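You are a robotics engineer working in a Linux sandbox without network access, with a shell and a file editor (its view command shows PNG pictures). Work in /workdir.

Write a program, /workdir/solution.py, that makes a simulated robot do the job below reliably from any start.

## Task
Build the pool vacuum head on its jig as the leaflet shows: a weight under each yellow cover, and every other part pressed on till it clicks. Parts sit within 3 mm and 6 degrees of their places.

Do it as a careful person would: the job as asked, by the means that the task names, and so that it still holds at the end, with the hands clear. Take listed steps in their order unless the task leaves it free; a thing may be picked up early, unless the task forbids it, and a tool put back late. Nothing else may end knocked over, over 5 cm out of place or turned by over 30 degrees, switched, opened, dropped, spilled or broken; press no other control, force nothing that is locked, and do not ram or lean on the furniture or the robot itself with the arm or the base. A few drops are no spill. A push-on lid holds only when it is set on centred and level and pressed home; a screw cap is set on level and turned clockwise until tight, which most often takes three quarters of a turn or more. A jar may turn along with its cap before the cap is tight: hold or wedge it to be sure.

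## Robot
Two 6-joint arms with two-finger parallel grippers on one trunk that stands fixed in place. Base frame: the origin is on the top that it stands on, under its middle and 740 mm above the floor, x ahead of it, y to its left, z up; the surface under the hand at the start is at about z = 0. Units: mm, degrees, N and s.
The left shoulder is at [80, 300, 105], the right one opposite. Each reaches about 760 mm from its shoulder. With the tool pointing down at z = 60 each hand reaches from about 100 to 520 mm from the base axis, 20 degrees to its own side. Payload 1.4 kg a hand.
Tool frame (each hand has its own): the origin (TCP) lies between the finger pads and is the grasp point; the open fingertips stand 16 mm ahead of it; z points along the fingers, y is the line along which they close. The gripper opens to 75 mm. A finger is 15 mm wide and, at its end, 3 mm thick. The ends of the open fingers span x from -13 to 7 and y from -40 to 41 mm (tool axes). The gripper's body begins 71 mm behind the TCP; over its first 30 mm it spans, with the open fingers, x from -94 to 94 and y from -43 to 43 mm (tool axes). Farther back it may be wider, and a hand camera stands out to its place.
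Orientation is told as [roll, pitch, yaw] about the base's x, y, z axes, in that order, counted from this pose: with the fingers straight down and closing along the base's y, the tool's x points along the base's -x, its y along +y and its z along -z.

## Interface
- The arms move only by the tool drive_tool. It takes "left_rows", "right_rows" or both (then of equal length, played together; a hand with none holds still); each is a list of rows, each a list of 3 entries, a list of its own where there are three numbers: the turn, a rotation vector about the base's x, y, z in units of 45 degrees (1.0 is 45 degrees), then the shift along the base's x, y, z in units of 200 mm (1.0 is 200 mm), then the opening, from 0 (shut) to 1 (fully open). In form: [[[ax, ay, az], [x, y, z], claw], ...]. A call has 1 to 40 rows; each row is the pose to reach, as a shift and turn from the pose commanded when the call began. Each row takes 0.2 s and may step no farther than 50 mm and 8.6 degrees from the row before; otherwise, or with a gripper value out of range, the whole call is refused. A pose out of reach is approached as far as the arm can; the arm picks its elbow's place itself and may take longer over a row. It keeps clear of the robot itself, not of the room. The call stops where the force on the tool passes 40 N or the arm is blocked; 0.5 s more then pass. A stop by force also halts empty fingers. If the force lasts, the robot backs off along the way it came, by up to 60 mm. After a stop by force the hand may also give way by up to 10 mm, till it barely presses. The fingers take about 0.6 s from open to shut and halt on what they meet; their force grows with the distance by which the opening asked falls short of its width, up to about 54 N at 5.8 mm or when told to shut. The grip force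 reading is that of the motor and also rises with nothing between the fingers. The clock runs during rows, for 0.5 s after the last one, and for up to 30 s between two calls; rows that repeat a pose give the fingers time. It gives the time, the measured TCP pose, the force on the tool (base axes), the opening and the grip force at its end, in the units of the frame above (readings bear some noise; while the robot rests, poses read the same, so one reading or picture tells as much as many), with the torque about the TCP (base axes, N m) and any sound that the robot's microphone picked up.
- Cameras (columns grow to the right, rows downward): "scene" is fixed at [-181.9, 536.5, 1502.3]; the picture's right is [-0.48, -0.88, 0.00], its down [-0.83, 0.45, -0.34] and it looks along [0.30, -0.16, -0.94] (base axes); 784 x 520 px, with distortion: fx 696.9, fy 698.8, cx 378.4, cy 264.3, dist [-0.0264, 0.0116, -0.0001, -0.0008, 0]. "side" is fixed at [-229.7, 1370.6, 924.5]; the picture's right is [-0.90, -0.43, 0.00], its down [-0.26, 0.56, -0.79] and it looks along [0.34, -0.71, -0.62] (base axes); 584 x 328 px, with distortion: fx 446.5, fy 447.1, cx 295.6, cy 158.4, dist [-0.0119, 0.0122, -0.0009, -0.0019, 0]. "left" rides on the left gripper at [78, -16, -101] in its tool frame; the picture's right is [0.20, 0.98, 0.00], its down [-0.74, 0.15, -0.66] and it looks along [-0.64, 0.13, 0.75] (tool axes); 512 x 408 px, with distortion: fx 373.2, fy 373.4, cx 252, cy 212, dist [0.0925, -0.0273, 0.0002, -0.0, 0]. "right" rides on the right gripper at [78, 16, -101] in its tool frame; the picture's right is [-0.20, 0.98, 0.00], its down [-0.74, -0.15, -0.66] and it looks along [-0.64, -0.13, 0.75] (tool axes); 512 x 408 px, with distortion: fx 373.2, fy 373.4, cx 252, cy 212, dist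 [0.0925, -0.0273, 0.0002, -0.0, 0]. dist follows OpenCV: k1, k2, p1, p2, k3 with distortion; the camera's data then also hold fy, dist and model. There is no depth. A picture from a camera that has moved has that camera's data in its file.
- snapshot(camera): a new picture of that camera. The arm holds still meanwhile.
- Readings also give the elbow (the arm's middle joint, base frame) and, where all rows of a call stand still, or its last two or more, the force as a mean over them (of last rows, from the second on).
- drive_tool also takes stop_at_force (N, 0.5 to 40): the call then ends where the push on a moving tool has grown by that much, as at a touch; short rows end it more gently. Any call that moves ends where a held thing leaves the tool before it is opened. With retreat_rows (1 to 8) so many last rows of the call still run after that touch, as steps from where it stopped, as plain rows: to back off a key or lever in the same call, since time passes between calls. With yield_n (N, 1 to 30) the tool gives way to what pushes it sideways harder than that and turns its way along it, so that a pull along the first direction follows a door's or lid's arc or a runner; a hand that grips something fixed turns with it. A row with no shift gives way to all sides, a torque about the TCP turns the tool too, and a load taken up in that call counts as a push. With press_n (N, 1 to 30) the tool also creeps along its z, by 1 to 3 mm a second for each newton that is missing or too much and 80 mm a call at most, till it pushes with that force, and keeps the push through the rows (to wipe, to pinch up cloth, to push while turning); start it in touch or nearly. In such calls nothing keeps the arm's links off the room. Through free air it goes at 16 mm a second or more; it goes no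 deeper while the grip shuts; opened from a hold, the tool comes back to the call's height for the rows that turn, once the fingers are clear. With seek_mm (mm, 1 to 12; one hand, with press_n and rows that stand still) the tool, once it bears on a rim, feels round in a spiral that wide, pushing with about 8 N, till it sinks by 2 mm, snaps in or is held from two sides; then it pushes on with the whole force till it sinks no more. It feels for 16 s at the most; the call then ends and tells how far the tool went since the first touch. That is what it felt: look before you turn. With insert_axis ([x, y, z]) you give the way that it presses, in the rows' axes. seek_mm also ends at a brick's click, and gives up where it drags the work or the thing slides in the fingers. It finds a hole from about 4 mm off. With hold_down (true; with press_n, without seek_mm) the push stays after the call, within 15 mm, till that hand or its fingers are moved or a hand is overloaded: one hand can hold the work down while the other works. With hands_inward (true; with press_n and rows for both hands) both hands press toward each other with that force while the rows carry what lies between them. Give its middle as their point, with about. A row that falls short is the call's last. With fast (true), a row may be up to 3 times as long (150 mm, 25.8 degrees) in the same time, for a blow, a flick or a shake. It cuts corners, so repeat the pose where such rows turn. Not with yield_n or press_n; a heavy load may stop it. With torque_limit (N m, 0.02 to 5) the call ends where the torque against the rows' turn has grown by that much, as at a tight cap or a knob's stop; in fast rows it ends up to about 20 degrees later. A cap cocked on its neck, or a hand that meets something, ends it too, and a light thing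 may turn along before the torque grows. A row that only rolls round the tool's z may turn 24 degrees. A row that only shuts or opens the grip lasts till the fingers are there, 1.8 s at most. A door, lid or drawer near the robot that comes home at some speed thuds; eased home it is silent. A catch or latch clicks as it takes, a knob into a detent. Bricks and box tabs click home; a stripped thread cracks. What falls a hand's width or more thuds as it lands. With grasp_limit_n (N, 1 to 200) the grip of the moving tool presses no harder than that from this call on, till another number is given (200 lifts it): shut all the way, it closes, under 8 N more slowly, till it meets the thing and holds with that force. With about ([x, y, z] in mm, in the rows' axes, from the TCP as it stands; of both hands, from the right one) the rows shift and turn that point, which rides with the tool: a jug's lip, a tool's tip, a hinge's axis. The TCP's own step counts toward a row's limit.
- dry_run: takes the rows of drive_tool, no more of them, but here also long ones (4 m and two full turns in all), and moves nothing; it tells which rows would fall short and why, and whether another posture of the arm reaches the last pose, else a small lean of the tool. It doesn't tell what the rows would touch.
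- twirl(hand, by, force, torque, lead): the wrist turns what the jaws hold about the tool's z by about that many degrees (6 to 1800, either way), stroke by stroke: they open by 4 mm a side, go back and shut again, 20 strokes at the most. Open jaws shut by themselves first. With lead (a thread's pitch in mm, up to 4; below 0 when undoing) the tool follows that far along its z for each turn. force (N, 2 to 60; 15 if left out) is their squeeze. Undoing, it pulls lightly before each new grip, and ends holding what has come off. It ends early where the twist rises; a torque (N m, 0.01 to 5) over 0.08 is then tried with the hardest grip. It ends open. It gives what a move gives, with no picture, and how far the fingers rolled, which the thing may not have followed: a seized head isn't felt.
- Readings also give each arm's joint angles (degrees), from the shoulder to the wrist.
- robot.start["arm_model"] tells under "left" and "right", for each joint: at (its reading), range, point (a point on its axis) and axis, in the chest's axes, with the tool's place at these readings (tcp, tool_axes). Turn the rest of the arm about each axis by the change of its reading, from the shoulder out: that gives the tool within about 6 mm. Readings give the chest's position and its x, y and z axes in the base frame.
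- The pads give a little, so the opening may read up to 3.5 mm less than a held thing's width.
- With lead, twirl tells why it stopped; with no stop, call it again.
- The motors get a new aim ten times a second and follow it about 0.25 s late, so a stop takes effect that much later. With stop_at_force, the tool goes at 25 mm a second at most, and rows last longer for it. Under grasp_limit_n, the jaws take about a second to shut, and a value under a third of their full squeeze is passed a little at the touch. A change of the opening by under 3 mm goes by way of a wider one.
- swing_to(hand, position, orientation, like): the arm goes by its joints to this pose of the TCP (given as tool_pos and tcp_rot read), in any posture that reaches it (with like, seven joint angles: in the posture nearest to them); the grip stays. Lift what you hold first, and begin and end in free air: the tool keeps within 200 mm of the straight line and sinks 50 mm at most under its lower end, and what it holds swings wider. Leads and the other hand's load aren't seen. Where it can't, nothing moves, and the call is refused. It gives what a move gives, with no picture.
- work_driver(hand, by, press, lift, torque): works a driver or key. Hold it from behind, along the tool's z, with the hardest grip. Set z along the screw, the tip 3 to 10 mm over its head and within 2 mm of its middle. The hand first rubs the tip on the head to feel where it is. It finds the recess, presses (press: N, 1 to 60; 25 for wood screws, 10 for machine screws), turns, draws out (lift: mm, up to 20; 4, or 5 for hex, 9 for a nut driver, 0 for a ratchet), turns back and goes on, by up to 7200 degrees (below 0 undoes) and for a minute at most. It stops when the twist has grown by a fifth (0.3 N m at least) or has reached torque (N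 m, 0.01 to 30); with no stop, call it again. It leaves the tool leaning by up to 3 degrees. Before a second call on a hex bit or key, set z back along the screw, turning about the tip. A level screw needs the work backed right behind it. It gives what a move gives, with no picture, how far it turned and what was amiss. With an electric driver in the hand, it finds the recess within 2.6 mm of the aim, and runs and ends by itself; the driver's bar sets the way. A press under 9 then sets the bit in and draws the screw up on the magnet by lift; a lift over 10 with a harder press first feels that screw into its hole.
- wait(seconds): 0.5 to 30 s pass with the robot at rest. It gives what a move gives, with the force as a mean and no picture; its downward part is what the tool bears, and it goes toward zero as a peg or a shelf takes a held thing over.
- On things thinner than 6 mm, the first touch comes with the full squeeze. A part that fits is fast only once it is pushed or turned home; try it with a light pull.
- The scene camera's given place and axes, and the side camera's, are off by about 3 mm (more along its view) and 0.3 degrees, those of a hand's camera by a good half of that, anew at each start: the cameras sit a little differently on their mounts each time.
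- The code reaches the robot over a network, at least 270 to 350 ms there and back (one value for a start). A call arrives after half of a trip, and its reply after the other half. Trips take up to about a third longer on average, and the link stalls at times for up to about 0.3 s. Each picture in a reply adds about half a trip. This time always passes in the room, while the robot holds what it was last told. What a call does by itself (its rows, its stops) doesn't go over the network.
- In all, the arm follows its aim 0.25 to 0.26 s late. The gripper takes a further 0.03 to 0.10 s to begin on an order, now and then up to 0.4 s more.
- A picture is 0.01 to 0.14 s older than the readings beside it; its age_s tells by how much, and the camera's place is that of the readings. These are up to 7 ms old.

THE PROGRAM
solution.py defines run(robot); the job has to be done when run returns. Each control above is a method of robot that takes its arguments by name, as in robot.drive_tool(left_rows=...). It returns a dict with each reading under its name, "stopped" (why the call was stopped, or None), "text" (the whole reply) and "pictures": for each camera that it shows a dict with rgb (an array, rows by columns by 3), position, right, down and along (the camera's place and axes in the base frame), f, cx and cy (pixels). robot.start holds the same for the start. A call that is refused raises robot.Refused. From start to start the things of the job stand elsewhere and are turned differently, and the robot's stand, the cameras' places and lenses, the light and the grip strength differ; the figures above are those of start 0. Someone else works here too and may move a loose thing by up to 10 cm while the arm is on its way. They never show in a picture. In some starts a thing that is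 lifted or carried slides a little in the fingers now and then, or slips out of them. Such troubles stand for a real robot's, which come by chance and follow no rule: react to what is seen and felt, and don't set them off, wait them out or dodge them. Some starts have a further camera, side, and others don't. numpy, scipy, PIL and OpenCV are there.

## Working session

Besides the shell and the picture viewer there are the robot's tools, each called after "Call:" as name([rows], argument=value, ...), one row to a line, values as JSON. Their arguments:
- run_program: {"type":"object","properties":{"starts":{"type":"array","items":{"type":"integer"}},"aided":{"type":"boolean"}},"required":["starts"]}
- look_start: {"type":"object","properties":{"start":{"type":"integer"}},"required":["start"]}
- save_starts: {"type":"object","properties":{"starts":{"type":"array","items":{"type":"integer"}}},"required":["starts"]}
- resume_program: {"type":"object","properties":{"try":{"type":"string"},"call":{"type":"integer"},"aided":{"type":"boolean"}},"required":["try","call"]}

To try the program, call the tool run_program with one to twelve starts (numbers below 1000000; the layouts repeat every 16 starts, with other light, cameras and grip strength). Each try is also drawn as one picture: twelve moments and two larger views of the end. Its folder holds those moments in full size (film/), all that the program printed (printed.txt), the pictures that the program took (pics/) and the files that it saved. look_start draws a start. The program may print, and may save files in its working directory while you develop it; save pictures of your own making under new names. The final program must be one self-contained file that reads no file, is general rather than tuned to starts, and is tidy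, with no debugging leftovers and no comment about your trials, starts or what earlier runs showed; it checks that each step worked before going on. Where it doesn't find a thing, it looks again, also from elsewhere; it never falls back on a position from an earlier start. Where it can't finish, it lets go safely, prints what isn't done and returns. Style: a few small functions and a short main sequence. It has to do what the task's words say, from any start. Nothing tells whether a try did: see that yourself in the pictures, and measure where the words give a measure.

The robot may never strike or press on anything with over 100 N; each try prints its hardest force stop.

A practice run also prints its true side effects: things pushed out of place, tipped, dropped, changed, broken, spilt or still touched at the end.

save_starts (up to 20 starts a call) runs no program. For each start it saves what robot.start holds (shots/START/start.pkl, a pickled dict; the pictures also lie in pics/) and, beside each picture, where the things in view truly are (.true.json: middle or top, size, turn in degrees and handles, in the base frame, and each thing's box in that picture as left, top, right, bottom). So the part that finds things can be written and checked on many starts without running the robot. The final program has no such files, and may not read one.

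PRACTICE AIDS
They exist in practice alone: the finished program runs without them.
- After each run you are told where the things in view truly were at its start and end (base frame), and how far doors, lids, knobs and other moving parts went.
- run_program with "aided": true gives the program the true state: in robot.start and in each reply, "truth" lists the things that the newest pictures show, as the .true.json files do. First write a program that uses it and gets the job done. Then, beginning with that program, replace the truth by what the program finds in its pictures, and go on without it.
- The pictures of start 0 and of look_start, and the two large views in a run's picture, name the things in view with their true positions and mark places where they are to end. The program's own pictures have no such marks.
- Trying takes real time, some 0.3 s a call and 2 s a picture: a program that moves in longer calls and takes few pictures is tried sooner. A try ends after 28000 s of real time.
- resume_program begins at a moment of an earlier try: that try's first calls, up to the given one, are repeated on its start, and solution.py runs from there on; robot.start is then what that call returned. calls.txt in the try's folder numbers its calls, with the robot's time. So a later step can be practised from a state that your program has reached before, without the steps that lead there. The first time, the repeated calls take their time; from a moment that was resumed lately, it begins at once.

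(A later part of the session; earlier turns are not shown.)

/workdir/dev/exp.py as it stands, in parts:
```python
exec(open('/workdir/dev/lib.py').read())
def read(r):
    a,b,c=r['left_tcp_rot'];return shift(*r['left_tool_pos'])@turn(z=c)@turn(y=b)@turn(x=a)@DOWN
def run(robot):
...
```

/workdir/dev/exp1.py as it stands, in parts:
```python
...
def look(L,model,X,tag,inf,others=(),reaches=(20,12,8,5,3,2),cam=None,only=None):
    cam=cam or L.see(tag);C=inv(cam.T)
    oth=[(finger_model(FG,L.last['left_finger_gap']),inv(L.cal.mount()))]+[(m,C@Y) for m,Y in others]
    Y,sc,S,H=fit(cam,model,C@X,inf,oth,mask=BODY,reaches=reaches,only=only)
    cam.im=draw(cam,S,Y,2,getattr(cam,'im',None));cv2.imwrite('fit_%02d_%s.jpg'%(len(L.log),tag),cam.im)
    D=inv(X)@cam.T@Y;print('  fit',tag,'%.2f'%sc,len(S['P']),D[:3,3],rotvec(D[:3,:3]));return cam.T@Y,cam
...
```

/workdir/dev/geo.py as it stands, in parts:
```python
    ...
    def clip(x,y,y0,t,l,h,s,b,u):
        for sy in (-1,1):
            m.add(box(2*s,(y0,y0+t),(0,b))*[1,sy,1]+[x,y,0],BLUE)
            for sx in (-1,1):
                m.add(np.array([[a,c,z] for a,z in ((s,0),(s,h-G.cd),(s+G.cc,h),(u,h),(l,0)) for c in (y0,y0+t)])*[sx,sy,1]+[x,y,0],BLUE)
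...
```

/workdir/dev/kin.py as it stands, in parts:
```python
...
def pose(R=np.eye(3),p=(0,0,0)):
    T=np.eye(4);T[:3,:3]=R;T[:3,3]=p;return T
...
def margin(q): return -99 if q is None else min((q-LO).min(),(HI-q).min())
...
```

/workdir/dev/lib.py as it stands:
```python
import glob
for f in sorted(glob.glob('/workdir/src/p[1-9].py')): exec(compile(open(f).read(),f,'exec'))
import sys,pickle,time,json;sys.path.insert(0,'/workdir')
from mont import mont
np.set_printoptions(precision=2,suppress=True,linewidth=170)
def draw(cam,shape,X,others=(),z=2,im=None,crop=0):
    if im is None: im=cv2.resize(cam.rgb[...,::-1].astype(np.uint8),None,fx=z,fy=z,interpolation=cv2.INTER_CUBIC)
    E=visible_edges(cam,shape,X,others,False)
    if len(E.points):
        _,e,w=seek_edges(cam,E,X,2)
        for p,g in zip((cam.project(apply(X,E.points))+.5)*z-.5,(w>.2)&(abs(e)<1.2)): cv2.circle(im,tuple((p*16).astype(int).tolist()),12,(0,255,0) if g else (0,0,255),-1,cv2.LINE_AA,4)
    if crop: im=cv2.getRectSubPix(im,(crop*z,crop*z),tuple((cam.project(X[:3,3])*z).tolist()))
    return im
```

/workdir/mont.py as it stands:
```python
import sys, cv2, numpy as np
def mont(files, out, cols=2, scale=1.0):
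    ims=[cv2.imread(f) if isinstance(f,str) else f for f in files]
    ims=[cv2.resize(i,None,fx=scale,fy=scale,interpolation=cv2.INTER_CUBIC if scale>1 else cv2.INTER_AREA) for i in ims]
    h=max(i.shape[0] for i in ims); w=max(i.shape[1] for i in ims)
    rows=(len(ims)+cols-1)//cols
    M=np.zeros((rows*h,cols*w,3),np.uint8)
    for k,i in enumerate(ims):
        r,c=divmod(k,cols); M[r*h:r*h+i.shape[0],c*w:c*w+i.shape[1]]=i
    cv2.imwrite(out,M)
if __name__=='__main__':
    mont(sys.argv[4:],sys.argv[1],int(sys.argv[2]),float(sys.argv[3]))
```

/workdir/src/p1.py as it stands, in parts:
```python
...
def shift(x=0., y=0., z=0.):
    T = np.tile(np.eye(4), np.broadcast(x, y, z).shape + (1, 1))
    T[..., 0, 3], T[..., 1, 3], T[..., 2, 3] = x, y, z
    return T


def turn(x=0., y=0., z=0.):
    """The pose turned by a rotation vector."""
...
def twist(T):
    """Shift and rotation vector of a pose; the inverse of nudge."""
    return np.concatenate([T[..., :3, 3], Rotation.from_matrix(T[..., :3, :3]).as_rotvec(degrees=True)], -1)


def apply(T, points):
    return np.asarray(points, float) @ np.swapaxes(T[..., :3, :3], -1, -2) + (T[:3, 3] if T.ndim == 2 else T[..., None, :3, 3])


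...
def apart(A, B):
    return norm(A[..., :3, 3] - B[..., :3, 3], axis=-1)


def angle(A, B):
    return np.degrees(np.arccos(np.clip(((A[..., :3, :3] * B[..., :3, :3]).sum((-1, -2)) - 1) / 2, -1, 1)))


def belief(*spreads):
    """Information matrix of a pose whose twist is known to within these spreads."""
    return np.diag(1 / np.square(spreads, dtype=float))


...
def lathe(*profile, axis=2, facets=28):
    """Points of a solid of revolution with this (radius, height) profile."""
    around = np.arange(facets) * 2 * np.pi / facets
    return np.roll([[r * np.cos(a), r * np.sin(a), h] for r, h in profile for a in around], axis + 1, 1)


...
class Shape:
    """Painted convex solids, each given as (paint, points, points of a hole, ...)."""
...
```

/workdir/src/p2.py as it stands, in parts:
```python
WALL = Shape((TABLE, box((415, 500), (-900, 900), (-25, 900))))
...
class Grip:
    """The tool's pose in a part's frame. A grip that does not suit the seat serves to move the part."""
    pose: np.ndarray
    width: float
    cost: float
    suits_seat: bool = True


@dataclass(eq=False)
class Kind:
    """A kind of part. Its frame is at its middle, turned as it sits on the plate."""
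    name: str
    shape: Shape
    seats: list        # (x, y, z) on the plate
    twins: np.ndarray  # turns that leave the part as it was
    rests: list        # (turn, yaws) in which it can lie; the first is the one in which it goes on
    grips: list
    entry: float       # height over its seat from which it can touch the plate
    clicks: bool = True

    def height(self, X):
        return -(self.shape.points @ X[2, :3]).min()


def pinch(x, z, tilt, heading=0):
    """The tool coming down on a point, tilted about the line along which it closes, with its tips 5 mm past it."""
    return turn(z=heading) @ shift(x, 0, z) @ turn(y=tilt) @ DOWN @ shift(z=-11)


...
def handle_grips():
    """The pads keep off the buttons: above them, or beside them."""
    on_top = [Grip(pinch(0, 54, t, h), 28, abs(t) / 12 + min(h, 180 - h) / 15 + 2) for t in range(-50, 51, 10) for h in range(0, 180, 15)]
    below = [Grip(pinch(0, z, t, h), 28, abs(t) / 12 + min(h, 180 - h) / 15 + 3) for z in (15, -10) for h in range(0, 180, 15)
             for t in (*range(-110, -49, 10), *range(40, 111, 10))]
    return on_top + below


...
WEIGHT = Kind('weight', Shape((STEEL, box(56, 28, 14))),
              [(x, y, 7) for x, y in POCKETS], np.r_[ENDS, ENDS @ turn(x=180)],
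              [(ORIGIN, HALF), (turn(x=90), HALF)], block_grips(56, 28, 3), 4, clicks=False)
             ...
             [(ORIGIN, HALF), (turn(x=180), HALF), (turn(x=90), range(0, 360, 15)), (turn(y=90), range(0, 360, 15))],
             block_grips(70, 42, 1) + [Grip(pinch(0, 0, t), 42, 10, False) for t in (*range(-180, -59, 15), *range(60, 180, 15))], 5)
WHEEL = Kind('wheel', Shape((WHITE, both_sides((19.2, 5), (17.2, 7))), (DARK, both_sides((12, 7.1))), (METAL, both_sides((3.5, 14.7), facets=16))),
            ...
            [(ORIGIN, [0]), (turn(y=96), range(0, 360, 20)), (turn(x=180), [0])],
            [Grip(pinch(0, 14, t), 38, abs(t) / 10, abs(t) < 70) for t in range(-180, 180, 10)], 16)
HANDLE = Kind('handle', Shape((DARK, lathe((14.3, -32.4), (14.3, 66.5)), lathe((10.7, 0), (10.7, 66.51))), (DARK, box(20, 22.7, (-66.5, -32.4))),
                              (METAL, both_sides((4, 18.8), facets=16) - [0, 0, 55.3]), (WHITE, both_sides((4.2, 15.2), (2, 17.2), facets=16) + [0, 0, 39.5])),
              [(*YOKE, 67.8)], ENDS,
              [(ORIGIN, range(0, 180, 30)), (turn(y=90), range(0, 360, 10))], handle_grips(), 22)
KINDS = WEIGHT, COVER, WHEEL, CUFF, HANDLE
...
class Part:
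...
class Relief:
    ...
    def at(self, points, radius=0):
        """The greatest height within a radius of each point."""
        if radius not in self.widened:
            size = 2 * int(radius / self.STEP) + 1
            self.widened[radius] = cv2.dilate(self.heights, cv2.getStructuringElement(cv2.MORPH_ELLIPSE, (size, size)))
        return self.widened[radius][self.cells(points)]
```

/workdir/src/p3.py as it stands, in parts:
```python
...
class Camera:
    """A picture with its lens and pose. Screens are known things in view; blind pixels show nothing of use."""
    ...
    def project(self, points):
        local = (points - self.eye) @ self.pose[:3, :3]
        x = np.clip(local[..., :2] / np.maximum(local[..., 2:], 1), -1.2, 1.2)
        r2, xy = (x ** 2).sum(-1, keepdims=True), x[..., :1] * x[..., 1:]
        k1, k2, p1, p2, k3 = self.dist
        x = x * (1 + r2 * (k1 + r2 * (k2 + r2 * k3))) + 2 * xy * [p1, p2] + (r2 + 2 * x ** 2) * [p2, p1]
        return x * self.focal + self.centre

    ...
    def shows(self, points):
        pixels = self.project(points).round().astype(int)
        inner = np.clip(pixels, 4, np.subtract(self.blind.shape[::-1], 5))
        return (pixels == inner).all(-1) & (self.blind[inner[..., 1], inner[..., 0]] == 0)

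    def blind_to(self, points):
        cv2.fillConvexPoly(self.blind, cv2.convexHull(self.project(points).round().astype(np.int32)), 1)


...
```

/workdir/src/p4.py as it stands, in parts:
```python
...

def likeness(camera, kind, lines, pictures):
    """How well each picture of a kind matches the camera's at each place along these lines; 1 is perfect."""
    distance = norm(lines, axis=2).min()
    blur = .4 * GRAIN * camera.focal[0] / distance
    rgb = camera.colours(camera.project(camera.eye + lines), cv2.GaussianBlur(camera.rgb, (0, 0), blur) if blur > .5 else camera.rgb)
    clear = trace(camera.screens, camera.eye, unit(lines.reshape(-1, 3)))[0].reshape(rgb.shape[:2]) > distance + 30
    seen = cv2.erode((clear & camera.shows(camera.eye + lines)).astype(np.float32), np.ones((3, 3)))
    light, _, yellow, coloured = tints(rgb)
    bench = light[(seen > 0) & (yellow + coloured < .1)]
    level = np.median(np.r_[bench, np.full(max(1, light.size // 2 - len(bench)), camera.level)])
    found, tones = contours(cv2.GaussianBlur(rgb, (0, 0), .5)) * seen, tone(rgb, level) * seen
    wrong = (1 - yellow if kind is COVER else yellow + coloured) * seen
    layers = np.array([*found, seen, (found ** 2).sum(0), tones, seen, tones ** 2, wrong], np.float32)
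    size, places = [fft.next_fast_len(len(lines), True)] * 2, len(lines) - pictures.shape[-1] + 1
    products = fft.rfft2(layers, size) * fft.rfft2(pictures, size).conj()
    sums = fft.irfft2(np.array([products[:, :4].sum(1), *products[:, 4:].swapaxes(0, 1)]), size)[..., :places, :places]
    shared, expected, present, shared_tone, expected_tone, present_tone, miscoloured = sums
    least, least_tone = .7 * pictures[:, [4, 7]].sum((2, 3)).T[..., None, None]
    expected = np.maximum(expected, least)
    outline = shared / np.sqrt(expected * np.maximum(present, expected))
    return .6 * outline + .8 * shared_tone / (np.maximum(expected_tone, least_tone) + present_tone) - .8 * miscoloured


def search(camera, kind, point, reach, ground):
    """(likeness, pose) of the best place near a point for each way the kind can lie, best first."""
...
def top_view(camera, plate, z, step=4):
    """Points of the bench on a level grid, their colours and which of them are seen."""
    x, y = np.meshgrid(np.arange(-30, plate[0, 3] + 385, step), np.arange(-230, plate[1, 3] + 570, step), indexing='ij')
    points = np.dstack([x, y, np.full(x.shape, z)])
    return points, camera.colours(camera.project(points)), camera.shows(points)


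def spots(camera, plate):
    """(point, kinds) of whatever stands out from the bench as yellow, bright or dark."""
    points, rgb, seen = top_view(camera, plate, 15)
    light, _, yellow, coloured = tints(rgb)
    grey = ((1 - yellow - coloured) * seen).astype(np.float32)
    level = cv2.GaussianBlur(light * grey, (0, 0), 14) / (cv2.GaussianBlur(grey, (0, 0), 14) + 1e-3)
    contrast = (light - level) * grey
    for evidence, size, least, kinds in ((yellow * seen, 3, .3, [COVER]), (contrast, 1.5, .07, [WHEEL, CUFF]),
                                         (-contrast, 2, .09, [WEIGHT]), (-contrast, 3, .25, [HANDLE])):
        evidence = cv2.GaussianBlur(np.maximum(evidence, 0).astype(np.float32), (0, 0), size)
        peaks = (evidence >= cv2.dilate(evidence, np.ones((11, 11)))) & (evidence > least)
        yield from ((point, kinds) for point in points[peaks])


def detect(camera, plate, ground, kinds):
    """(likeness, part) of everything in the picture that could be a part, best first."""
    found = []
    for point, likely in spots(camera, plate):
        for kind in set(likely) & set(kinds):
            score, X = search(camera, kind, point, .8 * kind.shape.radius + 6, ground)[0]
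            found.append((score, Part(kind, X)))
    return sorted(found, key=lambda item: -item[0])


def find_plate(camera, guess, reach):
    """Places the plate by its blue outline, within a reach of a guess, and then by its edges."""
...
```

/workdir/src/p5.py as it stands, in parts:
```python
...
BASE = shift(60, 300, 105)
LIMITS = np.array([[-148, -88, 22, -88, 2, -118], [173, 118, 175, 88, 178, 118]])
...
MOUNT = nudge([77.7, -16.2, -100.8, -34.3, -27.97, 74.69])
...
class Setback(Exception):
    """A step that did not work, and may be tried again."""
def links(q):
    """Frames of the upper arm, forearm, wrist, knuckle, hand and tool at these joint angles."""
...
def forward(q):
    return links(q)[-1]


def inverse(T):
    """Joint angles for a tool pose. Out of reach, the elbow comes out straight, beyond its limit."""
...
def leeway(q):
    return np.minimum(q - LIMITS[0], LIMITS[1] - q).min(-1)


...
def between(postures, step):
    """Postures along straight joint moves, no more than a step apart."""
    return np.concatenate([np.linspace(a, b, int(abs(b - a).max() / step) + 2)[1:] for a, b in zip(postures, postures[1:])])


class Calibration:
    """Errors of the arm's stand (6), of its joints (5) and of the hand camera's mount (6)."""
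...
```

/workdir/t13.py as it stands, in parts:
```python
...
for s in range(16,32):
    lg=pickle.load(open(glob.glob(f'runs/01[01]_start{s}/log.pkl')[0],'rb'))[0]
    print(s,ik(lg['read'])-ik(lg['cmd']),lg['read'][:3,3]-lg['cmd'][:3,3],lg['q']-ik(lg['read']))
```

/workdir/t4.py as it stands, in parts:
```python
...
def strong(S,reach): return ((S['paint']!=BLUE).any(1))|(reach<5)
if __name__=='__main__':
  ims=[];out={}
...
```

```bash
cd /workdir; cat >> src/p5.py <<'E'


FINGER = np.array([box(x, y, (z,)) for x, y, z in (((-1.8, 5.5), (0, 3.3), 16), ((-16.7, 7.2), (0, 4.2), 0),
                                                  ((-37.8, 8.1), (1.3, 10.4), -24), ((-62.7, 6.5), (3, 23.3), -50))])
FINGER_DOTS = np.concatenate([np.linspace(a, b, 3, endpoint=False) for a, b in zip(FINGER, FINGER[1:])])
FINGER_DOTS = np.concatenate([FINGER_DOTS, (FINGER_DOTS[:, :2] + FINGER_DOTS[:, 2:]) / 2], 1).reshape(-1, 3)
HAND_DOTS = np.r_[list(product(range(-95, 1, 19), range(-45, 46, 18), (-58, -100))),
                  lathe((30, -130), (30, -165), (30, -195), facets=8) - [44, 0, 0],
                  box((63, 94), (-32, 0), (-120, -88)), [[20, -8, -90], [40, -12, -90]]]
LINK_DOTS = np.linspace([0, 0, 140], [0, 0, 264], 3), np.linspace([40, 0, 60], [245, 0, 60], 5), np.array([[0, 0, -40], [0, 0, -74]])
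ROBOT = Shape((BLACK, lathe((62, 0), (62, 1200))), (BLACK, box((-100, 500), (-400, -245), (0, 600))),
              (BLACK, box(78, 202, (0, 8)) + [60, -300, 0]), (BLACK, box(78, 202, (0, 8)) + [60, 300, 0]),
              (BLACK, lathe((48, 0), (52, 140)) + [60, 300, 0]))


@lru_cache(maxsize=None)
def fingers(gap):
    return Shape(*[(BLACK, (np.r_[a, b] + [0, gap / 2, 0]) * [1, side, 1]) for side in (1, -1) for a, b in zip(FINGER, FINGER[1:])])


class Arm:
    """The left arm. Its reading and command are poses as the motors know them; tool is the true pose."""

    def __init__(self, robot):
        self.robot, self.calibration = robot, Calibration()
        self.note(robot.start)
        self.command, self.lead = self.reading, np.zeros(3)
        self.opening, self.held, self.held_width, self.clicked = 75, None, 0, False

    def note(self, reply):
        roll, pitch, yaw = reply['left_tcp_rot']
        self.reading = shift(*reply['left_tool_pos']) @ turn(z=yaw) @ turn(y=pitch) @ turn(x=roll) @ DOWN
        self.gap = reply['left_finger_gap']

    @property
    def joints(self):
        return inverse(self.reading)

    @property
    def tool(self):
        return self.calibration.tool(self.joints)

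    def steps_to(self, poses):
        return np.c_[twist(poses @ inv(self.command))[:, 3:], (poses - self.command)[:, :3, 3]]

    def play(self, poses):
        """One call of the drive. A stop, a row that falls short or a lost part is a setback."""
        rows = [[(step[:3] / 45).tolist(), (step[3:] / 200).tolist(), self.opening / 75] for step in self.steps_to(np.array(poses))]
        reply = self.robot.drive_tool(left_rows=rows)
        self.note(reply)
        self.clicked |= 'snap' in str(reply.get('heard'))
        trouble = reply['stopped'] or any('out of reach' in key for key in reply) and 'out of reach'
        self.command = self.reading if trouble else poses[-1]
        if self.held and self.gap < self.held_width - 6:
            self.held, trouble = None, f'the {self.held.kind.name} slipped out'
        if trouble:
            raise Setback(trouble)

    def follow(self, postures):
        """Joint moves from posture to posture."""
        self.lead = np.zeros(3)
        path = forward(between([inverse(self.command), *postures], .25))
        while len(path):
            steps = self.steps_to(path)
            moves = np.diff(steps, axis=0, prepend=0)
            rows = np.cumsum(np.maximum(norm(moves[:, :3], axis=1) / 7.5, norm(moves[:, 3:], axis=1) / 42))
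            count = np.argmax(np.r_[(rows > 39) | (norm(steps[:, :3], axis=1) > 160), True])
            marks = np.linspace(0, rows[count - 1], int(rows[count - 1]) + 2)[1:-1]
            self.play(path[[*np.searchsorted(rows, marks), count - 1]])
            path = path[count:]

    def move(self, T, stride=12):
        """Straight to a true pose; gives what the readings show to be missing."""
        aim = forward(self.calibration.joints(T))
        step = self.steps_to(shift(*self.lead) @ aim[None])[0]
        count = int(max(norm(step[:3]) / 5, norm(step[3:]) / stride)) + 1
        self.play([shift(*step[3:] * k / count) @ self.command @ turn(*self.command[:3, :3].T @ step[:3] * k / count)
                   for k in range(1, count + 1)])
        return (aim - self.reading)[:3, 3]

    def settle(self, T, tolerance=.7):
        """Moves to a pose, and lets the command lead by as much as the soft joints trail."""
        for _ in range(5):
            miss = self.move(T)
            if norm(miss * [1, 1, .6]) < tolerance:
                break
            self.lead = np.clip(self.lead + .7 * miss, -8, 8)

    def set_jaws(self, opening):
        self.opening = float(min(opening, 75))
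        self.play([self.command])

    def look(self):
        camera = Camera(self.robot.snapshot(camera='left')['pictures']['left'])
        self.reading = camera.pose @ inv(MOUNT)
        camera.pose = self.tool @ self.calibration.mount
        camera.screens = [(fingers(round(self.gap)), self.tool)]
        camera.blind[360:] = 1
        return camera

    def look_from(self, name):
        """A fixed camera's picture, blind to the robot."""
        camera = Camera(self.robot.snapshot(camera=name)['pictures'][name])
        for _, body, _ in ROBOT.solids:
            camera.blind_to(np.concatenate(body.points + box(8, 8, (0,))[:, None]))
        frames = links(self.joints)
        for frame, dots in zip(frames, (np.r_[LINK_DOTS[0], [[0, 0, 0]]], *LINK_DOTS[1:])):
            camera.blind_to(apply(frame, np.concatenate(dots + box(84, 84, 84)[:, None])))
        camera.blind_to(apply(frames[-1], np.r_[HAND_DOTS, fingers(75).points]))
        return camera

    def clearance(self, q, opening, relief, margin):
        """How far the arm and its load pass over a relief that is widened by a margin."""
        frames, tool = links(q), self.calibration.tool(q)
        finger = FINGER_DOTS + np.multiply.outer(opening, [[0, .5, 0]])
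        hand = apply(tool, HAND_DOTS)
        groups = [(apply(tool, np.concatenate([finger, finger * [1, -1, 1]], -2)), 2, .5), (hand, 12, 6),
                  *[(apply(frame, dots), 40, 38) for frame, dots in zip(frames, LINK_DOTS)]]
        if self.held and margin:
            groups.append((apply(tool @ self.held.pose, self.held.kind.shape.points), 2, 0))
        heights = [(dots[..., 2] - relief.at(dots, radius + margin)).min(-1) - below for dots, radius, below in groups]
        beside = apply(inv(frames[0]), hand)
        beside[..., 2] -= np.clip(beside[..., 2], 0, 264)
        return np.min([*heights, norm(beside, axis=-1).min(-1) - 45], 0)
E
cat > src/p6.py <<'E'


# ---------------------------------------------------------------- what is known of the bench

class Bench:
    """The plate and the parts; also where a part was looked for in vain, and tool poses that failed."""

    def __init__(self, plate):
        self.plate = plate
        self.fixtures = [(PLATE, plate), (JIG, plate), (BOARDS, plate)]
        self.ground = Relief(self.fixtures)
        self.room = Relief([(LEAFLET, plate), (WALL, plate), (ROBOT, ORIGIN)], self.ground)
        self.loose, self.seated, self.ghosts, self.shunned = [], [], [], []

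    def things(self, without=None):
        return [(part.kind.shape, part.pose) for part in self.loose + self.seated if part is not without]

    def relief(self, without=None):
        return Relief(self.things(without), self.room)

    def missing(self, kind):
        return len(kind.seats) - sum(part.kind is kind for part in self.loose + self.seated)

    def on_plate(self, part):
        return (abs(apply(inv(self.plate) @ part.pose, part.kind.shape.points)[:, :2]) < [88, 178]).all(1).any()

    def update(self, camera):
        """Takes the loose parts from a picture, and keeps those that it does not show."""
        camera.blind_to(apply(self.plate, LEAFLET.points))
        kinds = [kind for kind in KINDS if sum(part.kind is kind for part in self.seated) < len(kind.seats)]
        found = [part for part in detect(camera, self.plate, self.ground, kinds) if part.likeness > part.kind.least
                 and not any(ghost.kind is part.kind and apart(ghost.pose, part.pose) < 15 for ghost in self.ghosts)]
        kept = [old for old in self.loose if not camera.shows(apply(old.pose, old.kind.shape.points)).all()
                or old.measured and any(new.kind is old.kind and apart(new.pose, old.pose) < 9 for new in found)]
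        self.loose = []
        for part in sorted(kept + found, key=lambda part: -part.likeness - part.measured):
            if self.missing(part.kind) and not any(overlap(camera, part, other) for other in self.loose + self.seated):
                self.loose.append(part)

    def free_spots(self, radius, count=4):
        """Bare places on the table within easy reach, well apart."""
        places = (BASE @ turn(z=np.arange(-55, 95, 3))[:, None] @ shift(np.arange(230, 440, 15), 0, -BASE[2, 3])).reshape(-1, 4, 4)
        relief, spots = self.relief(), []
        room = sum(relief.at(places[:, :3, 3], radius + extra) < 1 for extra in (8, 24, 44))
        merit = room - abs(apart(places, BASE) - 370) / 400
        for index in np.argsort(-merit):
            if room[index] and all(apart(places[index], spot) > 70 for spot in spots):
                spots.append(shift(*places[index, :3, 3]))
        return spots[:count]

    def resting_poses(self, kind):
        """Poses in which a part could be put down on the table."""
        poses = [spot @ shift(z=kind.height(rest)) @ turn(z=yaw) @ rest for spot in self.free_spots(int(kind.shape.radius))
                 for rest, yaws in kind.rests[:kind.steady] for yaw in yaws]
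        return np.reshape(poses, (-1, 4, 4))


# ---------------------------------------------------------------- planning

HOVER = 45     # the hand comes straight down from this height to wherever it takes or leaves a part
REGRASP = 14   # what it costs to put a part down and take it anew
TUCKED = inverse(shift(360, 300, 220) @ turn(y=-35) @ DOWN)[1:]
LOOKOUTS = np.r_[-140, inverse(shift(460, 300, 220) @ turn(y=-35) @ DOWN)[1:]], np.r_[45, TUCKED]


def effort(arm, bench, relief, tools, widths):
    """What it costs to come down to each tool pose with a part of that width; infinite where that cannot be."""
    costs, widths = np.full(tools.shape[:-2], np.inf), np.broadcast_to(widths, tools.shape[:-2])
    able = (tools[..., 2, 2] < -.4) & (abs(tools[..., 2, 1]) < .4)
    if able.any():
        q = arm.calibration.joints(shift(z=[[0], [HOVER]]) @ tools[able])
        free = leeway(q).min(0)
        able[able.copy()], q, free = free > 2, q[0, free > 2], free[free > 2]
    if able.any():
        T = tools[able]
        tight = [arm.clearance(q, np.minimum(widths[able] + slack, 75), relief, margin) < 0 for slack, margin in ((8, 0), (14, 2), (20, 8))]
        costs[able] = (np.where(tight[0], np.inf, 5 * tight[1] + 1.5 * tight[2]) + 12 * np.exp(-free / 4) + abs(q[:, 5]) / 100
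                       + 4 * np.arccos(-T[:, 2, 2].clip(-1, 1)) + 10 * abs(T[:, 2, 1])
                       + sum(8 * np.exp(-(apart(T, bad) / 20) ** 2 - (angle(T, bad) / 15) ** 2) for bad in bench.shunned))
    return costs


def grip_costs(arm, bench, relief, kind, poses):
    """For a part at each pose, the cost and the tool's pose of each grip."""
    tools = poses[:, None, None] @ kind.twins[:, None] @ np.array([grip.pose for grip in kind.grips])
    costs = effort(arm, bench, relief, tools, [grip.width for grip in kind.grips])
    tops = apply(poses, kind.shape.points)[..., 2].max(1)
    costs[(tools @ [0, 0, 16, 1])[..., 2] + HOVER - 10 < tops[:, None, None]] = np.inf
    best = np.arange(len(poses))[:, None], costs.argmin(1), np.arange(len(kind.grips))
    return costs[best] + [grip.cost / 2 for grip in kind.grips], tools[best]


@dataclass
class Move:
    cost: float
    part: Part
    grip: Grip
    tool: np.ndarray
    stop: np.ndarray  # where the part is put down on the way, or None


def plan(arm, bench, parts, seat=None):
    """The best first move that takes one of the parts to a seat, or without a seat just out of the way."""
    kind, moves = parts[0].kind, []
    picks = [[a[0] for a in grip_costs(arm, bench, bench.relief(part), kind, part.pose[None])] for part in parts]
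    relief, direct = bench.relief(parts[0] if len(parts) == 1 else None), np.full(len(kind.grips), np.inf)
    if seat is not None:
        direct = np.where([grip.suits_seat for grip in kind.grips], grip_costs(arm, bench, relief, kind, seat[None])[0][0], np.inf)
    onward, stops = direct, [None] * len(direct)
    if min((costs + direct).min() for costs, _ in picks) > REGRASP + 4 and len(poses := bench.resting_poses(kind)):
        resting, _ = grip_costs(arm, bench, relief, kind, poses)
        for _ in range(3):
            via = resting + REGRASP + (0 if seat is None else (resting + onward).min(1, keepdims=True))
            onward = np.minimum(direct, via.min(0))
        stops = [None if direct[g] <= onward[g] else poses[via[:, g].argmin()] for g in range(len(direct))]
    for part, (costs, tools) in zip(parts, picks):
        g = (costs + onward).argmin()
        moves.append(Move(costs[g] + onward[g], part, kind.grips[g], tools[g], stops[g]))
    return min(moves, key=lambda move: move.cost)


def raised(q, height):
    """The posture with the hand that much higher, as nearly as the joints allow."""
    return np.clip(inverse(shift(z=height) @ forward(q)), LIMITS[0] + 2, LIMITS[1] - 2) if height else q


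def travel(arm, bench, goal):
    """Goes to a posture by the shortest way that passes well clear of everything."""
    start, relief, best = arm.joints, bench.relief(), (np.inf, None, None)
    opening = arm.gap if arm.held else max(arm.gap, arm.opening)
    ends = [[raised(q, height) for height in (0, 45, 100, 170)] for q in (start, goal)]
    ways = [[start, a, *via, b, goal] for a, b in product(*ends) for via in ([], [np.r_[a[0], TUCKED], np.r_[b[0], TUCKED]])]
    for way in sorted(ways, key=lambda way: len(between(way, 1.5))):
        q = between(way, 1.5)
        if len(q) > best[0]:
            break
        near, wide = (arm.clearance(q, opening, relief, margin) for margin in (2, 22))
        cost = len(q) + 15 * np.clip(1 - wide / 22, 0, 1).sum() + 300 * (near < 0).sum()
        if cost < best[0]:
            best = cost, way, near
    _, way, near = best
    if near.min() < min(-3, near[0] - 3):
        raise Setback('no free way')
    arm.follow(way[1:])


def viewpoint(arm, bench, target, distance):
    """A posture from which the hand camera looks down on a point from afar."""
    azimuth = np.degrees(np.arctan2(*(target - BASE[:3, 3])[1::-1]))
    pitch, roll, spin = np.array(list(product(range(-60, 31, 10), range(-40, 41, 10), range(-110, 111, 20)))).T
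    turns = turn(z=azimuth) @ turn(y=pitch) @ turn(x=roll) @ turn(z=spin) @ DOWN
    cameras = turns @ MOUNT
    q = arm.calibration.joints(shift(*(target - distance * cameras[:, :3, 2] - cameras[:, :3, 3]).T) @ turns)
    able = (leeway(q) > 5) & (arm.clearance(q, 75, bench.relief(), 22) > 30)
    if not able.any():
        raise Setback('no place to look from')
    return q[np.where(able, abs(cameras[:, 2, 2] + .87), np.inf).argmin()]
E
python3 - <<'E'
import re
p='/workdir/src/p2.py';s=open(p).read()
s=s.replace("""    entry: float       # height over its seat from which it can touch the plate
    clicks: bool = True
""","""    entry: float       # height over its seat from which it can touch the plate
    steady: int = 1    # in how many of its rests it may be put down
    least: float = .45
    clicks: bool = True
""")
s=s.replace("""    pose: np.ndarray


# ---------------------------------------------------------------- a height""","""    pose: np.ndarray
    likeness: float = 1
    measured: bool = False  # by the hand camera


# ---------------------------------------------------------------- a height""")
s=s.replace("""    below = [Grip(pinch(0, z, t, h), 28, abs(t) / 12 + min(h, 180 - h) / 15 + 3) for z in (15, -10) for h in range(0, 180, 15)
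             for t in (*range(-110, -49, 10), *range(40, 111, 10))]
""","""    below = [Grip(pinch(0, z, side * t, h), 28, 5, False) for z in (15, -15) for h in range(0, 180, 15)
             for side in (-1, 1) for t in range(45, 136, 15)]
""")
s=s.replace("""abs(t) / 12 + min(h, 180 - h) / 15 + 2) for t in range(-50, 51, 10)""","""abs(t) / 20 + min(h, 180 - h) / 30) for t in range(-60, 61, 10)""")
s=s.replace("handle_grips(), 22)","handle_grips(), 22, steady=2)").replace("range(60, 180, 15))], 5)","range(60, 180, 15))], 5, steady=3)").replace("for t in range(-180, 180, 10)], 16)","for t in range(-180, 180, 10)], 16, steady=2)")
open(p,'w').write(s)
p='/workdir/src/p4.py';s=open(p).read()
s=s.replace('''    """(likeness, part) of everything in the picture that could be a part, best first."""
    found = []
    for point, likely in spots(camera, plate):
        for kind in set(likely) & set(kinds):
            score, X = search(camera, kind, point, .8 * kind.shape.radius + 6, ground)[0]
            found.append((score, Part(kind, X)))
    return sorted(found, key=lambda item: -item[0])
''','''    """Everything in the picture that could be a part of these kinds."""
    for point, likely in spots(camera, plate):
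        for kind in likely:
            if kind in kinds:
                score, X = search(camera, kind, point, .8 * kind.shape.radius + 6, ground)[0]
                yield Part(kind, X, score)


def overlap(camera, a, b):
    """Whether either part covers the other's middle in the picture."""
    return any(cv2.pointPolygonTest(cv2.convexHull(camera.project(apply(one.pose, one.kind.shape.points)).astype(np.float32)),
                                    camera.project(other.pose[:3, 3]).tolist(), False) >= 0 for one, other in ((a, b), (b, a)))
''')
open(p,'w').write(s)
E
cat > t.py <<'E'
exec(open('/workdir/dev/lib.py').read())
class Fake:
    def __init__(s,lg):
        s.lg=lg;T=lg[0]['read'];r=Rotation.from_matrix(T[:3,:3]@DOWN[:3,:3]).as_euler('xyz',degrees=True)
        s.start={'left_tool_pos':T[:3,3],'left_tcp_rot':r,'left_finger_gap':75}
    def snapshot(s,camera): return {'pictures':{camera:s.lg[camera=='side']['pic']}}
def load(s):
    lg=pickle.load(open(glob.glob(f'runs/01[01]_start{s}/log.pkl')[0],'rb'));arm=Arm(Fake(lg));c=arm.look_from('scene')
    P=find_plate(c,shift(300,350,25),210);P,sc=fit(c,PLATE,P,belief(10,10,.1,.1,.1,3),[(JIG,P)],(5,3,2))
    return lg,arm,c,Bench(P)
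def report(F,truth,kinds=KINDS):
    for k in kinds:
        o=[];seen=[]
        for p in sorted(F,key=lambda p:-p.likeness):
            sc=p.likeness
            if p.kind is k and all(apart(p.pose,q)>25 for q in seen) and len(o)<len(k.seats)+2:
                seen.append(p.pose);T=[x for x in truth if k.name in x['name'].split()[1] and norm(np.subtract(x['centre'],p.pose[:3,3]))<22]
                if T:
                    a=(np.degrees(np.arctan2(p.pose[1,1],p.pose[0,1]))-T[0]['yaw']+90)%180-90;ly=(T[0]['centre'][2]==14)!=(abs(p.pose[2,1])>.5)
                    o.append('%.2f'%sc+('(a%d)'%a if abs(a)>15 else '')+('(rest)' if ly else ''))
                else: o.append('[%.2f %d %d %d]'%(sc,*p.pose[:3,3]))
        print('   ',k.name[:4],' '.join(o))
if __name__=='__main__':
  for s in map(int,sys.argv[1:]):
    lg,arm,c,B=load(s);c.blind_to(apply(B.plate,LEAFLET.points))
    F=list(detect(c,B.plate,B.ground,[WEIGHT,HANDLE]));print(s,len(F));report(F,lg[0]['truth'],[WEIGHT,HANDLE])
E
(python3 t.py 16 17 18 19 20 21 22 23 > a.txt & python3 t.py 24 25 26 27 28 29 30 31 > b.txt; wait); cat a.txt b.txt
```

```text
16 58
    weig 0.83 0.83 0.79 0.78 [0.62 166 344 26] [0.55 508 790 14]
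    hand [0.73 474 766 66] [0.38 108 -12 66] [0.30 231 540 79]
17 65
    weig 0.72 0.61 0.60 0.55 [0.52 68 25 7] [0.51 217 344 26]
    hand [0.55 522 618 66] [0.44 615 -19 66] [0.44 84 22 14]
18 46
    weig 0.90 0.87 0.87 0.87 [0.60 501 618 7] [0.55 -39 -89 7]
    hand [0.59 478 654 14] [0.51 628 46 14] [0.49 -47 -107 14]
19 57
    weig 0.84 0.83 0.81 0.78 [0.59 497 693 7] [0.54 441 431 14]
    hand [0.64 498 694 14] [0.35 364 364 27] [0.32 104 711 66]
20 48
    weig 0.90 0.85 0.79 0.78 [0.57 211 789 7] [0.54 369 413 27]
    hand [0.58 193 782 66] [0.40 83 -80 14] [0.38 322 45 14]
21 43
    weig 0.90 0.87 0.86 0.86 [0.56 599 756 7] [0.54 562 739 14]
    hand [0.74 544 734 66] [0.44 125 -47 14] [0.40 613 39 14]
22 64
    weig 0.91 0.88 0.86 0.82 [0.53 437 837 14] [0.52 504 462 14]
    hand [0.67 413 810 66] [0.33 177 548 66] [0.31 242 78 66]
23 46
    weig 0.83 0.81 0.79 0.76 [0.58 370 403 27] [0.57 371 340 14]
    hand [0.42 348 -69 66] [0.41 233 40 66] [0.40 149 486 66]
24 49
    weig 0.83 0.82 0.80 0.78 [0.57 357 406 26] [0.56 358 207 26]
    hand [0.45 337 565 66] [0.44 120 6 66] [0.37 432 -49 66]
25 55
    weig 0.94 0.87 0.85 0.85 [0.54 501 709 14] [0.51 671 69 7]
    hand [0.75 481 696 66] [0.34 345 39 14] [0.31 363 334 27]
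26 63
    weig 0.86 0.82 0.80 0.77 [0.60 169 340 26] [0.55 407 843 14]
    hand [0.50 254 -30 66] [0.42 250 347 108] [0.41 437 452 66]
27 36
    weig 0.89 0.85 0.80 0.69 [0.57 374 407 14] [0.53 410 479 14]
    hand [0.49 620 57 14] [0.46 234 -28 14]
28 57
    weig 0.86 0.81 0.77 0.63 [0.58 363 404 26] [0.54 330 786 7]
    hand [0.54 310 773 66] [0.41 146 304 14] [0.27 327 -148 66]
29 47
    weig 0.90 0.86 0.79 [0.54 451 315 14] [0.53 515 802 7] [0.51 682 84 7]
    hand [0.75 470 750 66] [0.27 303 951 14] [0.24 324 564 14]
30 43
    weig 0.91 0.85 0.84 0.73 [0.55 425 288 7] [0.50 638 629 14]
    hand [0.63 406 300 66] [0.37 416 34 14] [0.33 179 703 66]
31 57
    weig 0.91 0.89 0.86 0.82 [0.55 420 342 27] [0.53 221 332 14]
    hand [0.58 217 717 66] [0.38 425 372 27] [0.34 422 -75 14]
```

```bash
cd /workdir; cat > t14.py <<'E'
from t import *
ims=[]
for s in (29,17,23,26):
    lg,arm,c,B=load(s);c.blind_to(apply(B.plate,LEAFLET.points));im=c.rgb[...,::-1].astype(np.uint8).copy()
    cv2.drawContours(im,cv2.findContours(c.blind,cv2.RETR_LIST,cv2.CHAIN_APPROX_NONE)[0],-1,(0,0,255));ims.append(im)
    print(c.eye)
mont(ims,'v/a.png',2,1)
ims=[]
for s,p in ((23,(149,486,66)),(24,(337,565,66)),(26,(370,520,30)),(27,(405,470,20)),(16,(166,344,26)),(23,(370,403,27)),(17,(68,25,7)),(17,(522,618,66))):
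    lg,arm,c,B=load(s);ims.append(cv2.getRectSubPix(c.rgb[...,::-1].astype(np.uint8),(90,90),tuple(c.project(np.array(p)).tolist())))
mont(ims,'v/b.png',4,3)
E
python3 t14.py
```

```text
[ -51.5  158.  1194.2]
[ 560.6  146.1 1578.6]
[ 130.2  547.3 1549.5]
[ 180.7  325.1 1251.5]
```

View /workdir/v/a.png

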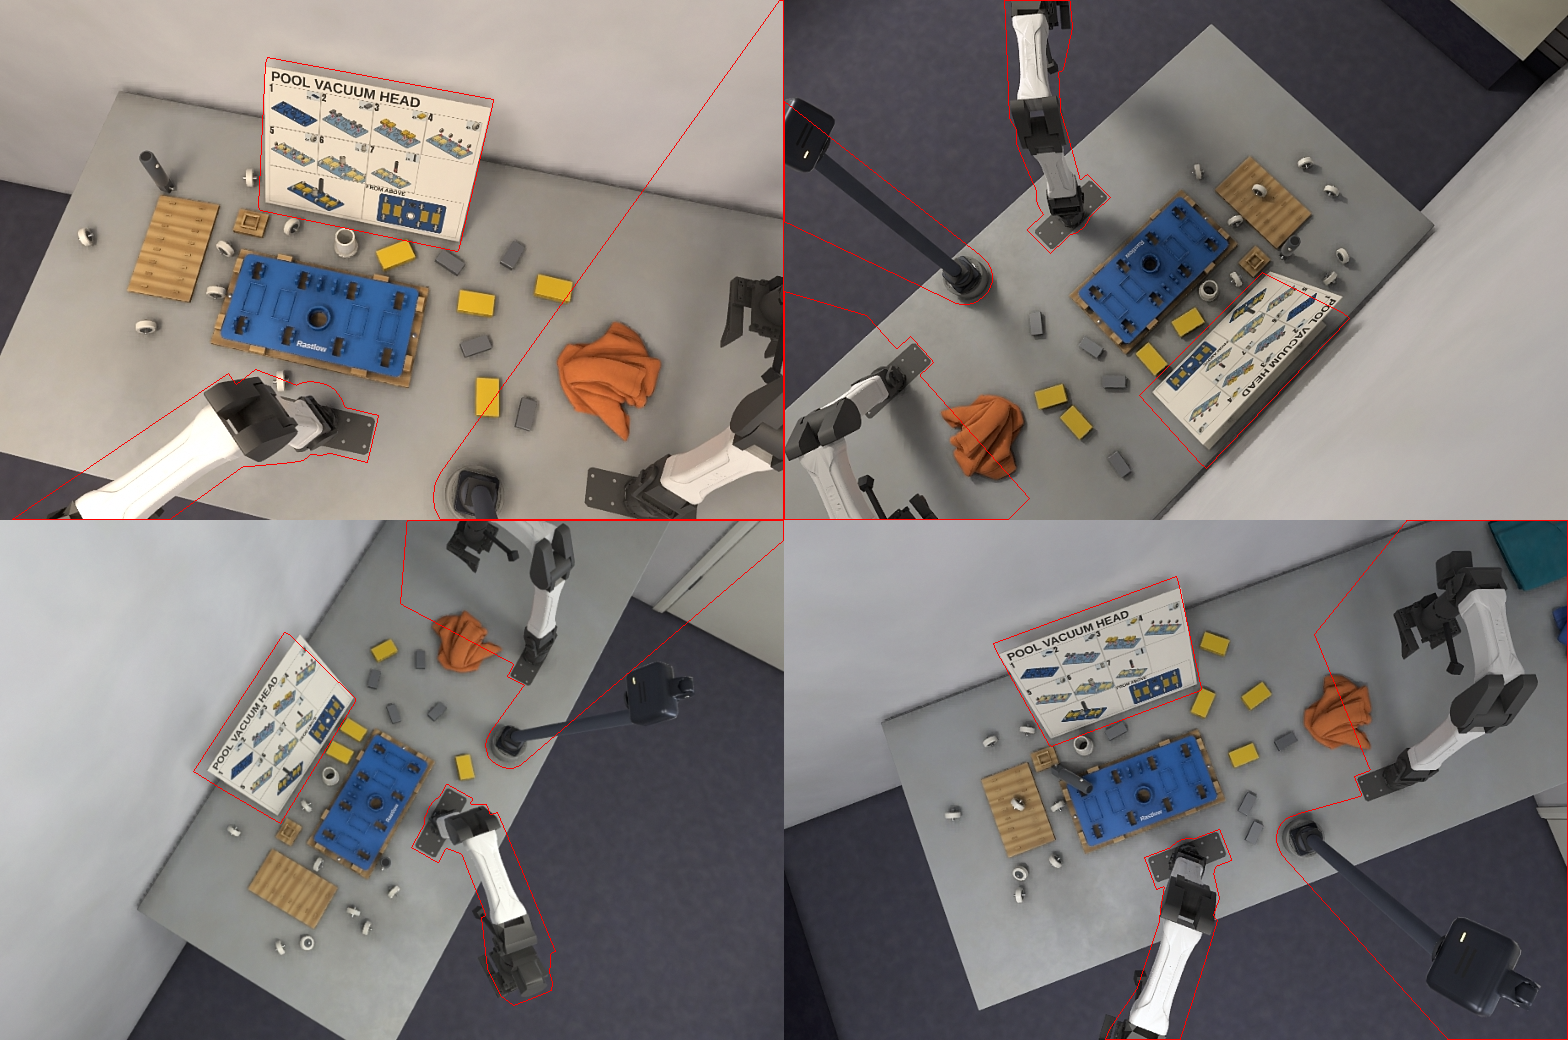

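View /workdir/v/b.png

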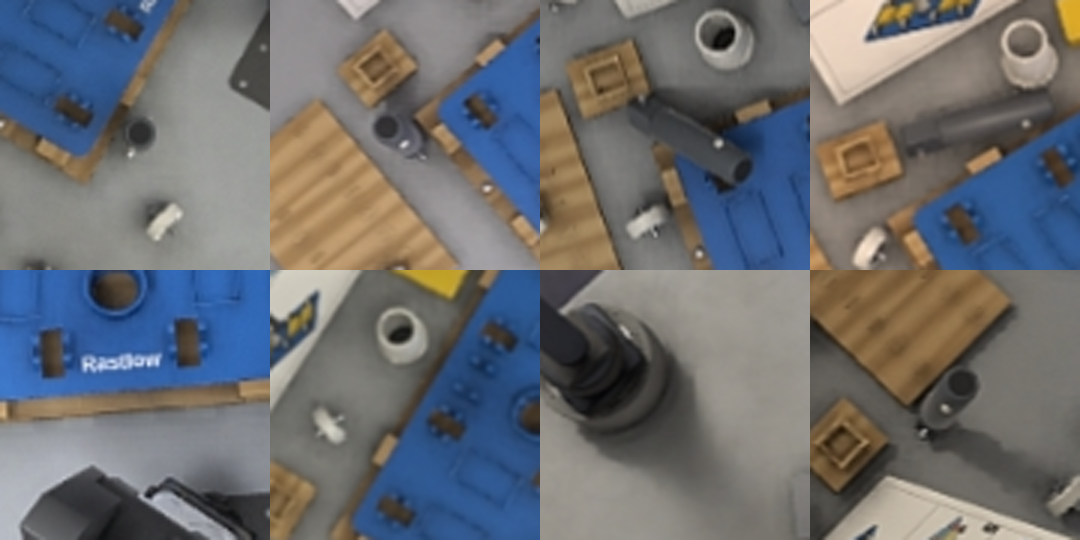

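```bash
cd /workdir; python3 - <<'E'
p='/workdir/src/p5.py';s=open(p).read()
s=s.replace("(BLACK, lathe((62, 0), (62, 1200))), (BLACK, box((-100, 500), (-400, -245), (0, 600))),","(BLACK, lathe((60, 0), (60, 60), (40, 150))), (BLACK, lathe((35, 0), (35, 700))), (BLACK, box((-20, 480), (-400, -245), (0, 450))),")
open(p,'w').write(s)
p='/workdir/src/p4.py';s=open(p).read()
s=s.replace("""    level = cv2.GaussianBlur(light * grey, (0, 0), 14) / (cv2.GaussianBlur(grey, (0, 0), 14) + 1e-3)
    contrast = (light - level) * grey
""","""    usual = np.median(np.r_[light[grey > .9], camera.level])
    level = usual + cv2.GaussianBlur((light - usual).clip(-.3, .3) * grey, (0, 0), 14) / (cv2.GaussianBlur(grey, (0, 0), 14) + .05)
    contrast = (light - level) * grey
""").replace("(-contrast, 3, .25, [HANDLE])","(-contrast, 2.5, .2, [HANDLE])")
s=s.replace("np.arange(-30, plate[0, 3] + 385, step)","np.arange(-30, plate[0, 3] + 375, step)")
open(p,'w').write(s)
p='/workdir/src/p6.py';s=open(p).read()
s=s.replace("""        kept = [old for old in self.loose if not camera.shows(apply(old.pose, old.kind.shape.points)).all()
                or old.measured and any(new.kind is old.kind and apart(new.pose, old.pose) < 9 for new in found)]
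        self.loose = []
        for part in sorted(kept + found, key=lambda part: -part.likeness - part.measured):
""","""        kept = [old for old in self.loose if old.measured or not camera.shows(apply(old.pose, old.kind.shape.points)).all()]
        for old in kept:
            unmoved = old.measured and any(new.kind is old.kind and apart(new.pose, old.pose) < 12 for new in found)
            old.likeness = 1 if unmoved else min(old.likeness, .52)
        self.loose = []
        for part in sorted(kept + found, key=lambda part: -part.likeness):
""")
open(p,'w').write(s)
p='/workdir/src/p2.py';s=open(p).read()
s=s.replace("22, steady=2)","22, steady=2, least=.3)").replace("least: float = .45","least: float = .45  # likeness under which a find is not believed")
open(p,'w').write(s)
E
cat > t15.py <<'E'
from t import *
for s in map(int,sys.argv[1:]):
    lg,arm,c,B=load(s);t=time.time();B.update(c);print(s,'%.1fs'%(time.time()-t),[B.missing(k) for k in KINDS]);report(B.loose,lg[0]['truth'])
    pickle.dump((B.plate,[(KINDS.index(p.kind),p.pose,p.likeness) for p in B.loose]),open(f'v/B{s}.pkl','wb'))
E
(python3 t15.py 16 17 18 19 20 21 22 23 > a.txt & python3 t15.py 24 25 26 27 28 29 30 31 > b.txt; wait); cat a.txt b.txt | paste - - - - - - | sed 's/\t */ /g'
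```

```text
16 19.5s [0, 0, 0, 0, 0] weig 0.83 0.83 0.81 0.79 cove 0.77 0.77 0.73 0.71 whee 0.79 0.70 0.70 0.68 0.66 0.66 0.63 0.57 hose [0.61 431 458 33] hand [0.73 473 766 66]
17 22.2s [0, 0, 0, 0, 0] weig 0.72 0.61 0.60 0.55 cove 0.72 0.72 0.69 0.68 whee 0.72 0.69 0.63 0.63 0.61 0.59 0.58 0.52 hose [0.58 454 409 33] hand [0.55 522 618 66]
18 15.7s [0, 0, 0, 0, 0] weig 0.90 0.87 0.87 0.84 cove 0.76 0.75 0.75 0.63 whee 0.76 0.75 0.75 0.68 0.65 0.61 0.60 0.58 hose [0.70 409 458 33] hand [0.59 478 654 14]
19 15.3s [0, 0, 0, 0, 0] weig 0.84 0.83 0.82 0.78 cove 0.78 0.73 0.71 0.70 whee 0.79 0.73 0.67 0.66 0.66 0.66 0.64 0.60 hose [0.66 415 453 33] hand [0.65 498 693 14]
20 12.9s [0, 0, 0, 0, 0] weig 0.90 0.85 0.79 0.79 cove 0.80 0.71 0.68 0.67 whee 0.78 0.76 0.74 0.73 0.72 0.71 0.69 0.68 hose [0.67 430 416 33] hand [0.58 193 782 66]
21 13.1s [0, 0, 0, 0, 0] weig 0.90 0.87 0.85 0.85 cove 0.89 0.82 0.78 0.77 whee 0.79 0.73 0.71 0.70 0.65 0.63 0.62 0.60 hose [0.70 475 360 33] hand [0.74 544 734 66]
22 18.2s [0, 0, 0, 0, 0] weig 0.91 0.88 0.86 0.83 cove 0.80 0.78 0.74 0.73 whee 0.67 0.66 0.62 0.62 0.61 0.58 0.54 0.53 hose [0.60 472 484 33] hand [0.67 413 810 66]
23 16.9s [0, 0, 0, 0, 0] weig 0.83 0.80 0.79 0.76 cove 0.73 0.71 0.71 0.69 whee 0.78 0.76 0.76 0.75 0.69 0.63 0.55 0.55 hose [0.59 406 346 33] hand [0.40 149 486 66]
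24 18.3s [0, 0, 0, 0, 0] weig 0.84 0.82 0.80 0.78 cove 0.68 0.67 0.66 0.60 whee 0.77 0.70 0.69 0.67 0.66 0.65 0.62 0.60 hose [0.67 422 409 33] hand [0.45 338 566 66]
25 18.3s [0, 0, 0, 0, 0] weig 0.93 0.87 0.86 0.84 cove 0.86 0.76 0.72 0.71 whee 0.76 0.74 0.74 0.69 0.67 0.67 0.65 0.59 hose [0.64 422 434 33] hand [0.75 481 696 66]
26 18.0s [0, 0, 0, 0, 0] weig 0.86 0.83 0.77 0.71 cove 0.80 0.76 0.75 0.75 whee 0.69 0.65 0.64 0.61 0.61 0.59 0.58 0.54 hose [0.58 433 451 33] hand [0.42 250 347 108]
27 13.8s [0, 0, 0, 0, 0] weig 0.89 0.85 0.80 0.74 cove 0.78 0.71 0.67 0.66 whee 0.78 0.77 0.77 0.71 0.68 0.68 0.67 0.64 hose [0.61 423 372 33] hand [0.57 -48 -126 14]
28 16.8s [0, 0, 0, 0, 0] weig 0.86 0.81 0.77 0.63 cove 0.74 0.73 0.73 0.66 whee 0.75 0.74 0.70 0.67 0.67 0.65 0.60 0.58 hose [0.56 429 465 33] hand [0.61 -51 -108 14]
29 13.8s [0, 0, 2, 0, 0] weig 0.90 0.86 0.82 0.79 cove 0.84 0.82 0.80 0.80 whee 0.75 0.67 0.64 0.62 0.58 0.52 hose [0.70 416 336 33] hand [0.75 470 750 66]
30 14.8s [0, 0, 0, 0, 0] weig 0.91 0.85 0.84 0.73 cove 0.79 0.75 0.73 0.73 whee 0.72 0.66 0.64 0.61 0.58 0.56 0.55 0.54 hose [0.64 594 641 33] hand [0.63 406 300 66]
31 16.9s [0, 0, 0, 0, 0] weig 0.91 0.88 0.86 0.82 cove 0.81 0.76 0.75 0.74 whee 0.77 0.75 0.74 0.73 0.70 0.69 0.65 0.63 hose [0.62 485 427 33] hand [0.65 213 712 66]
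```

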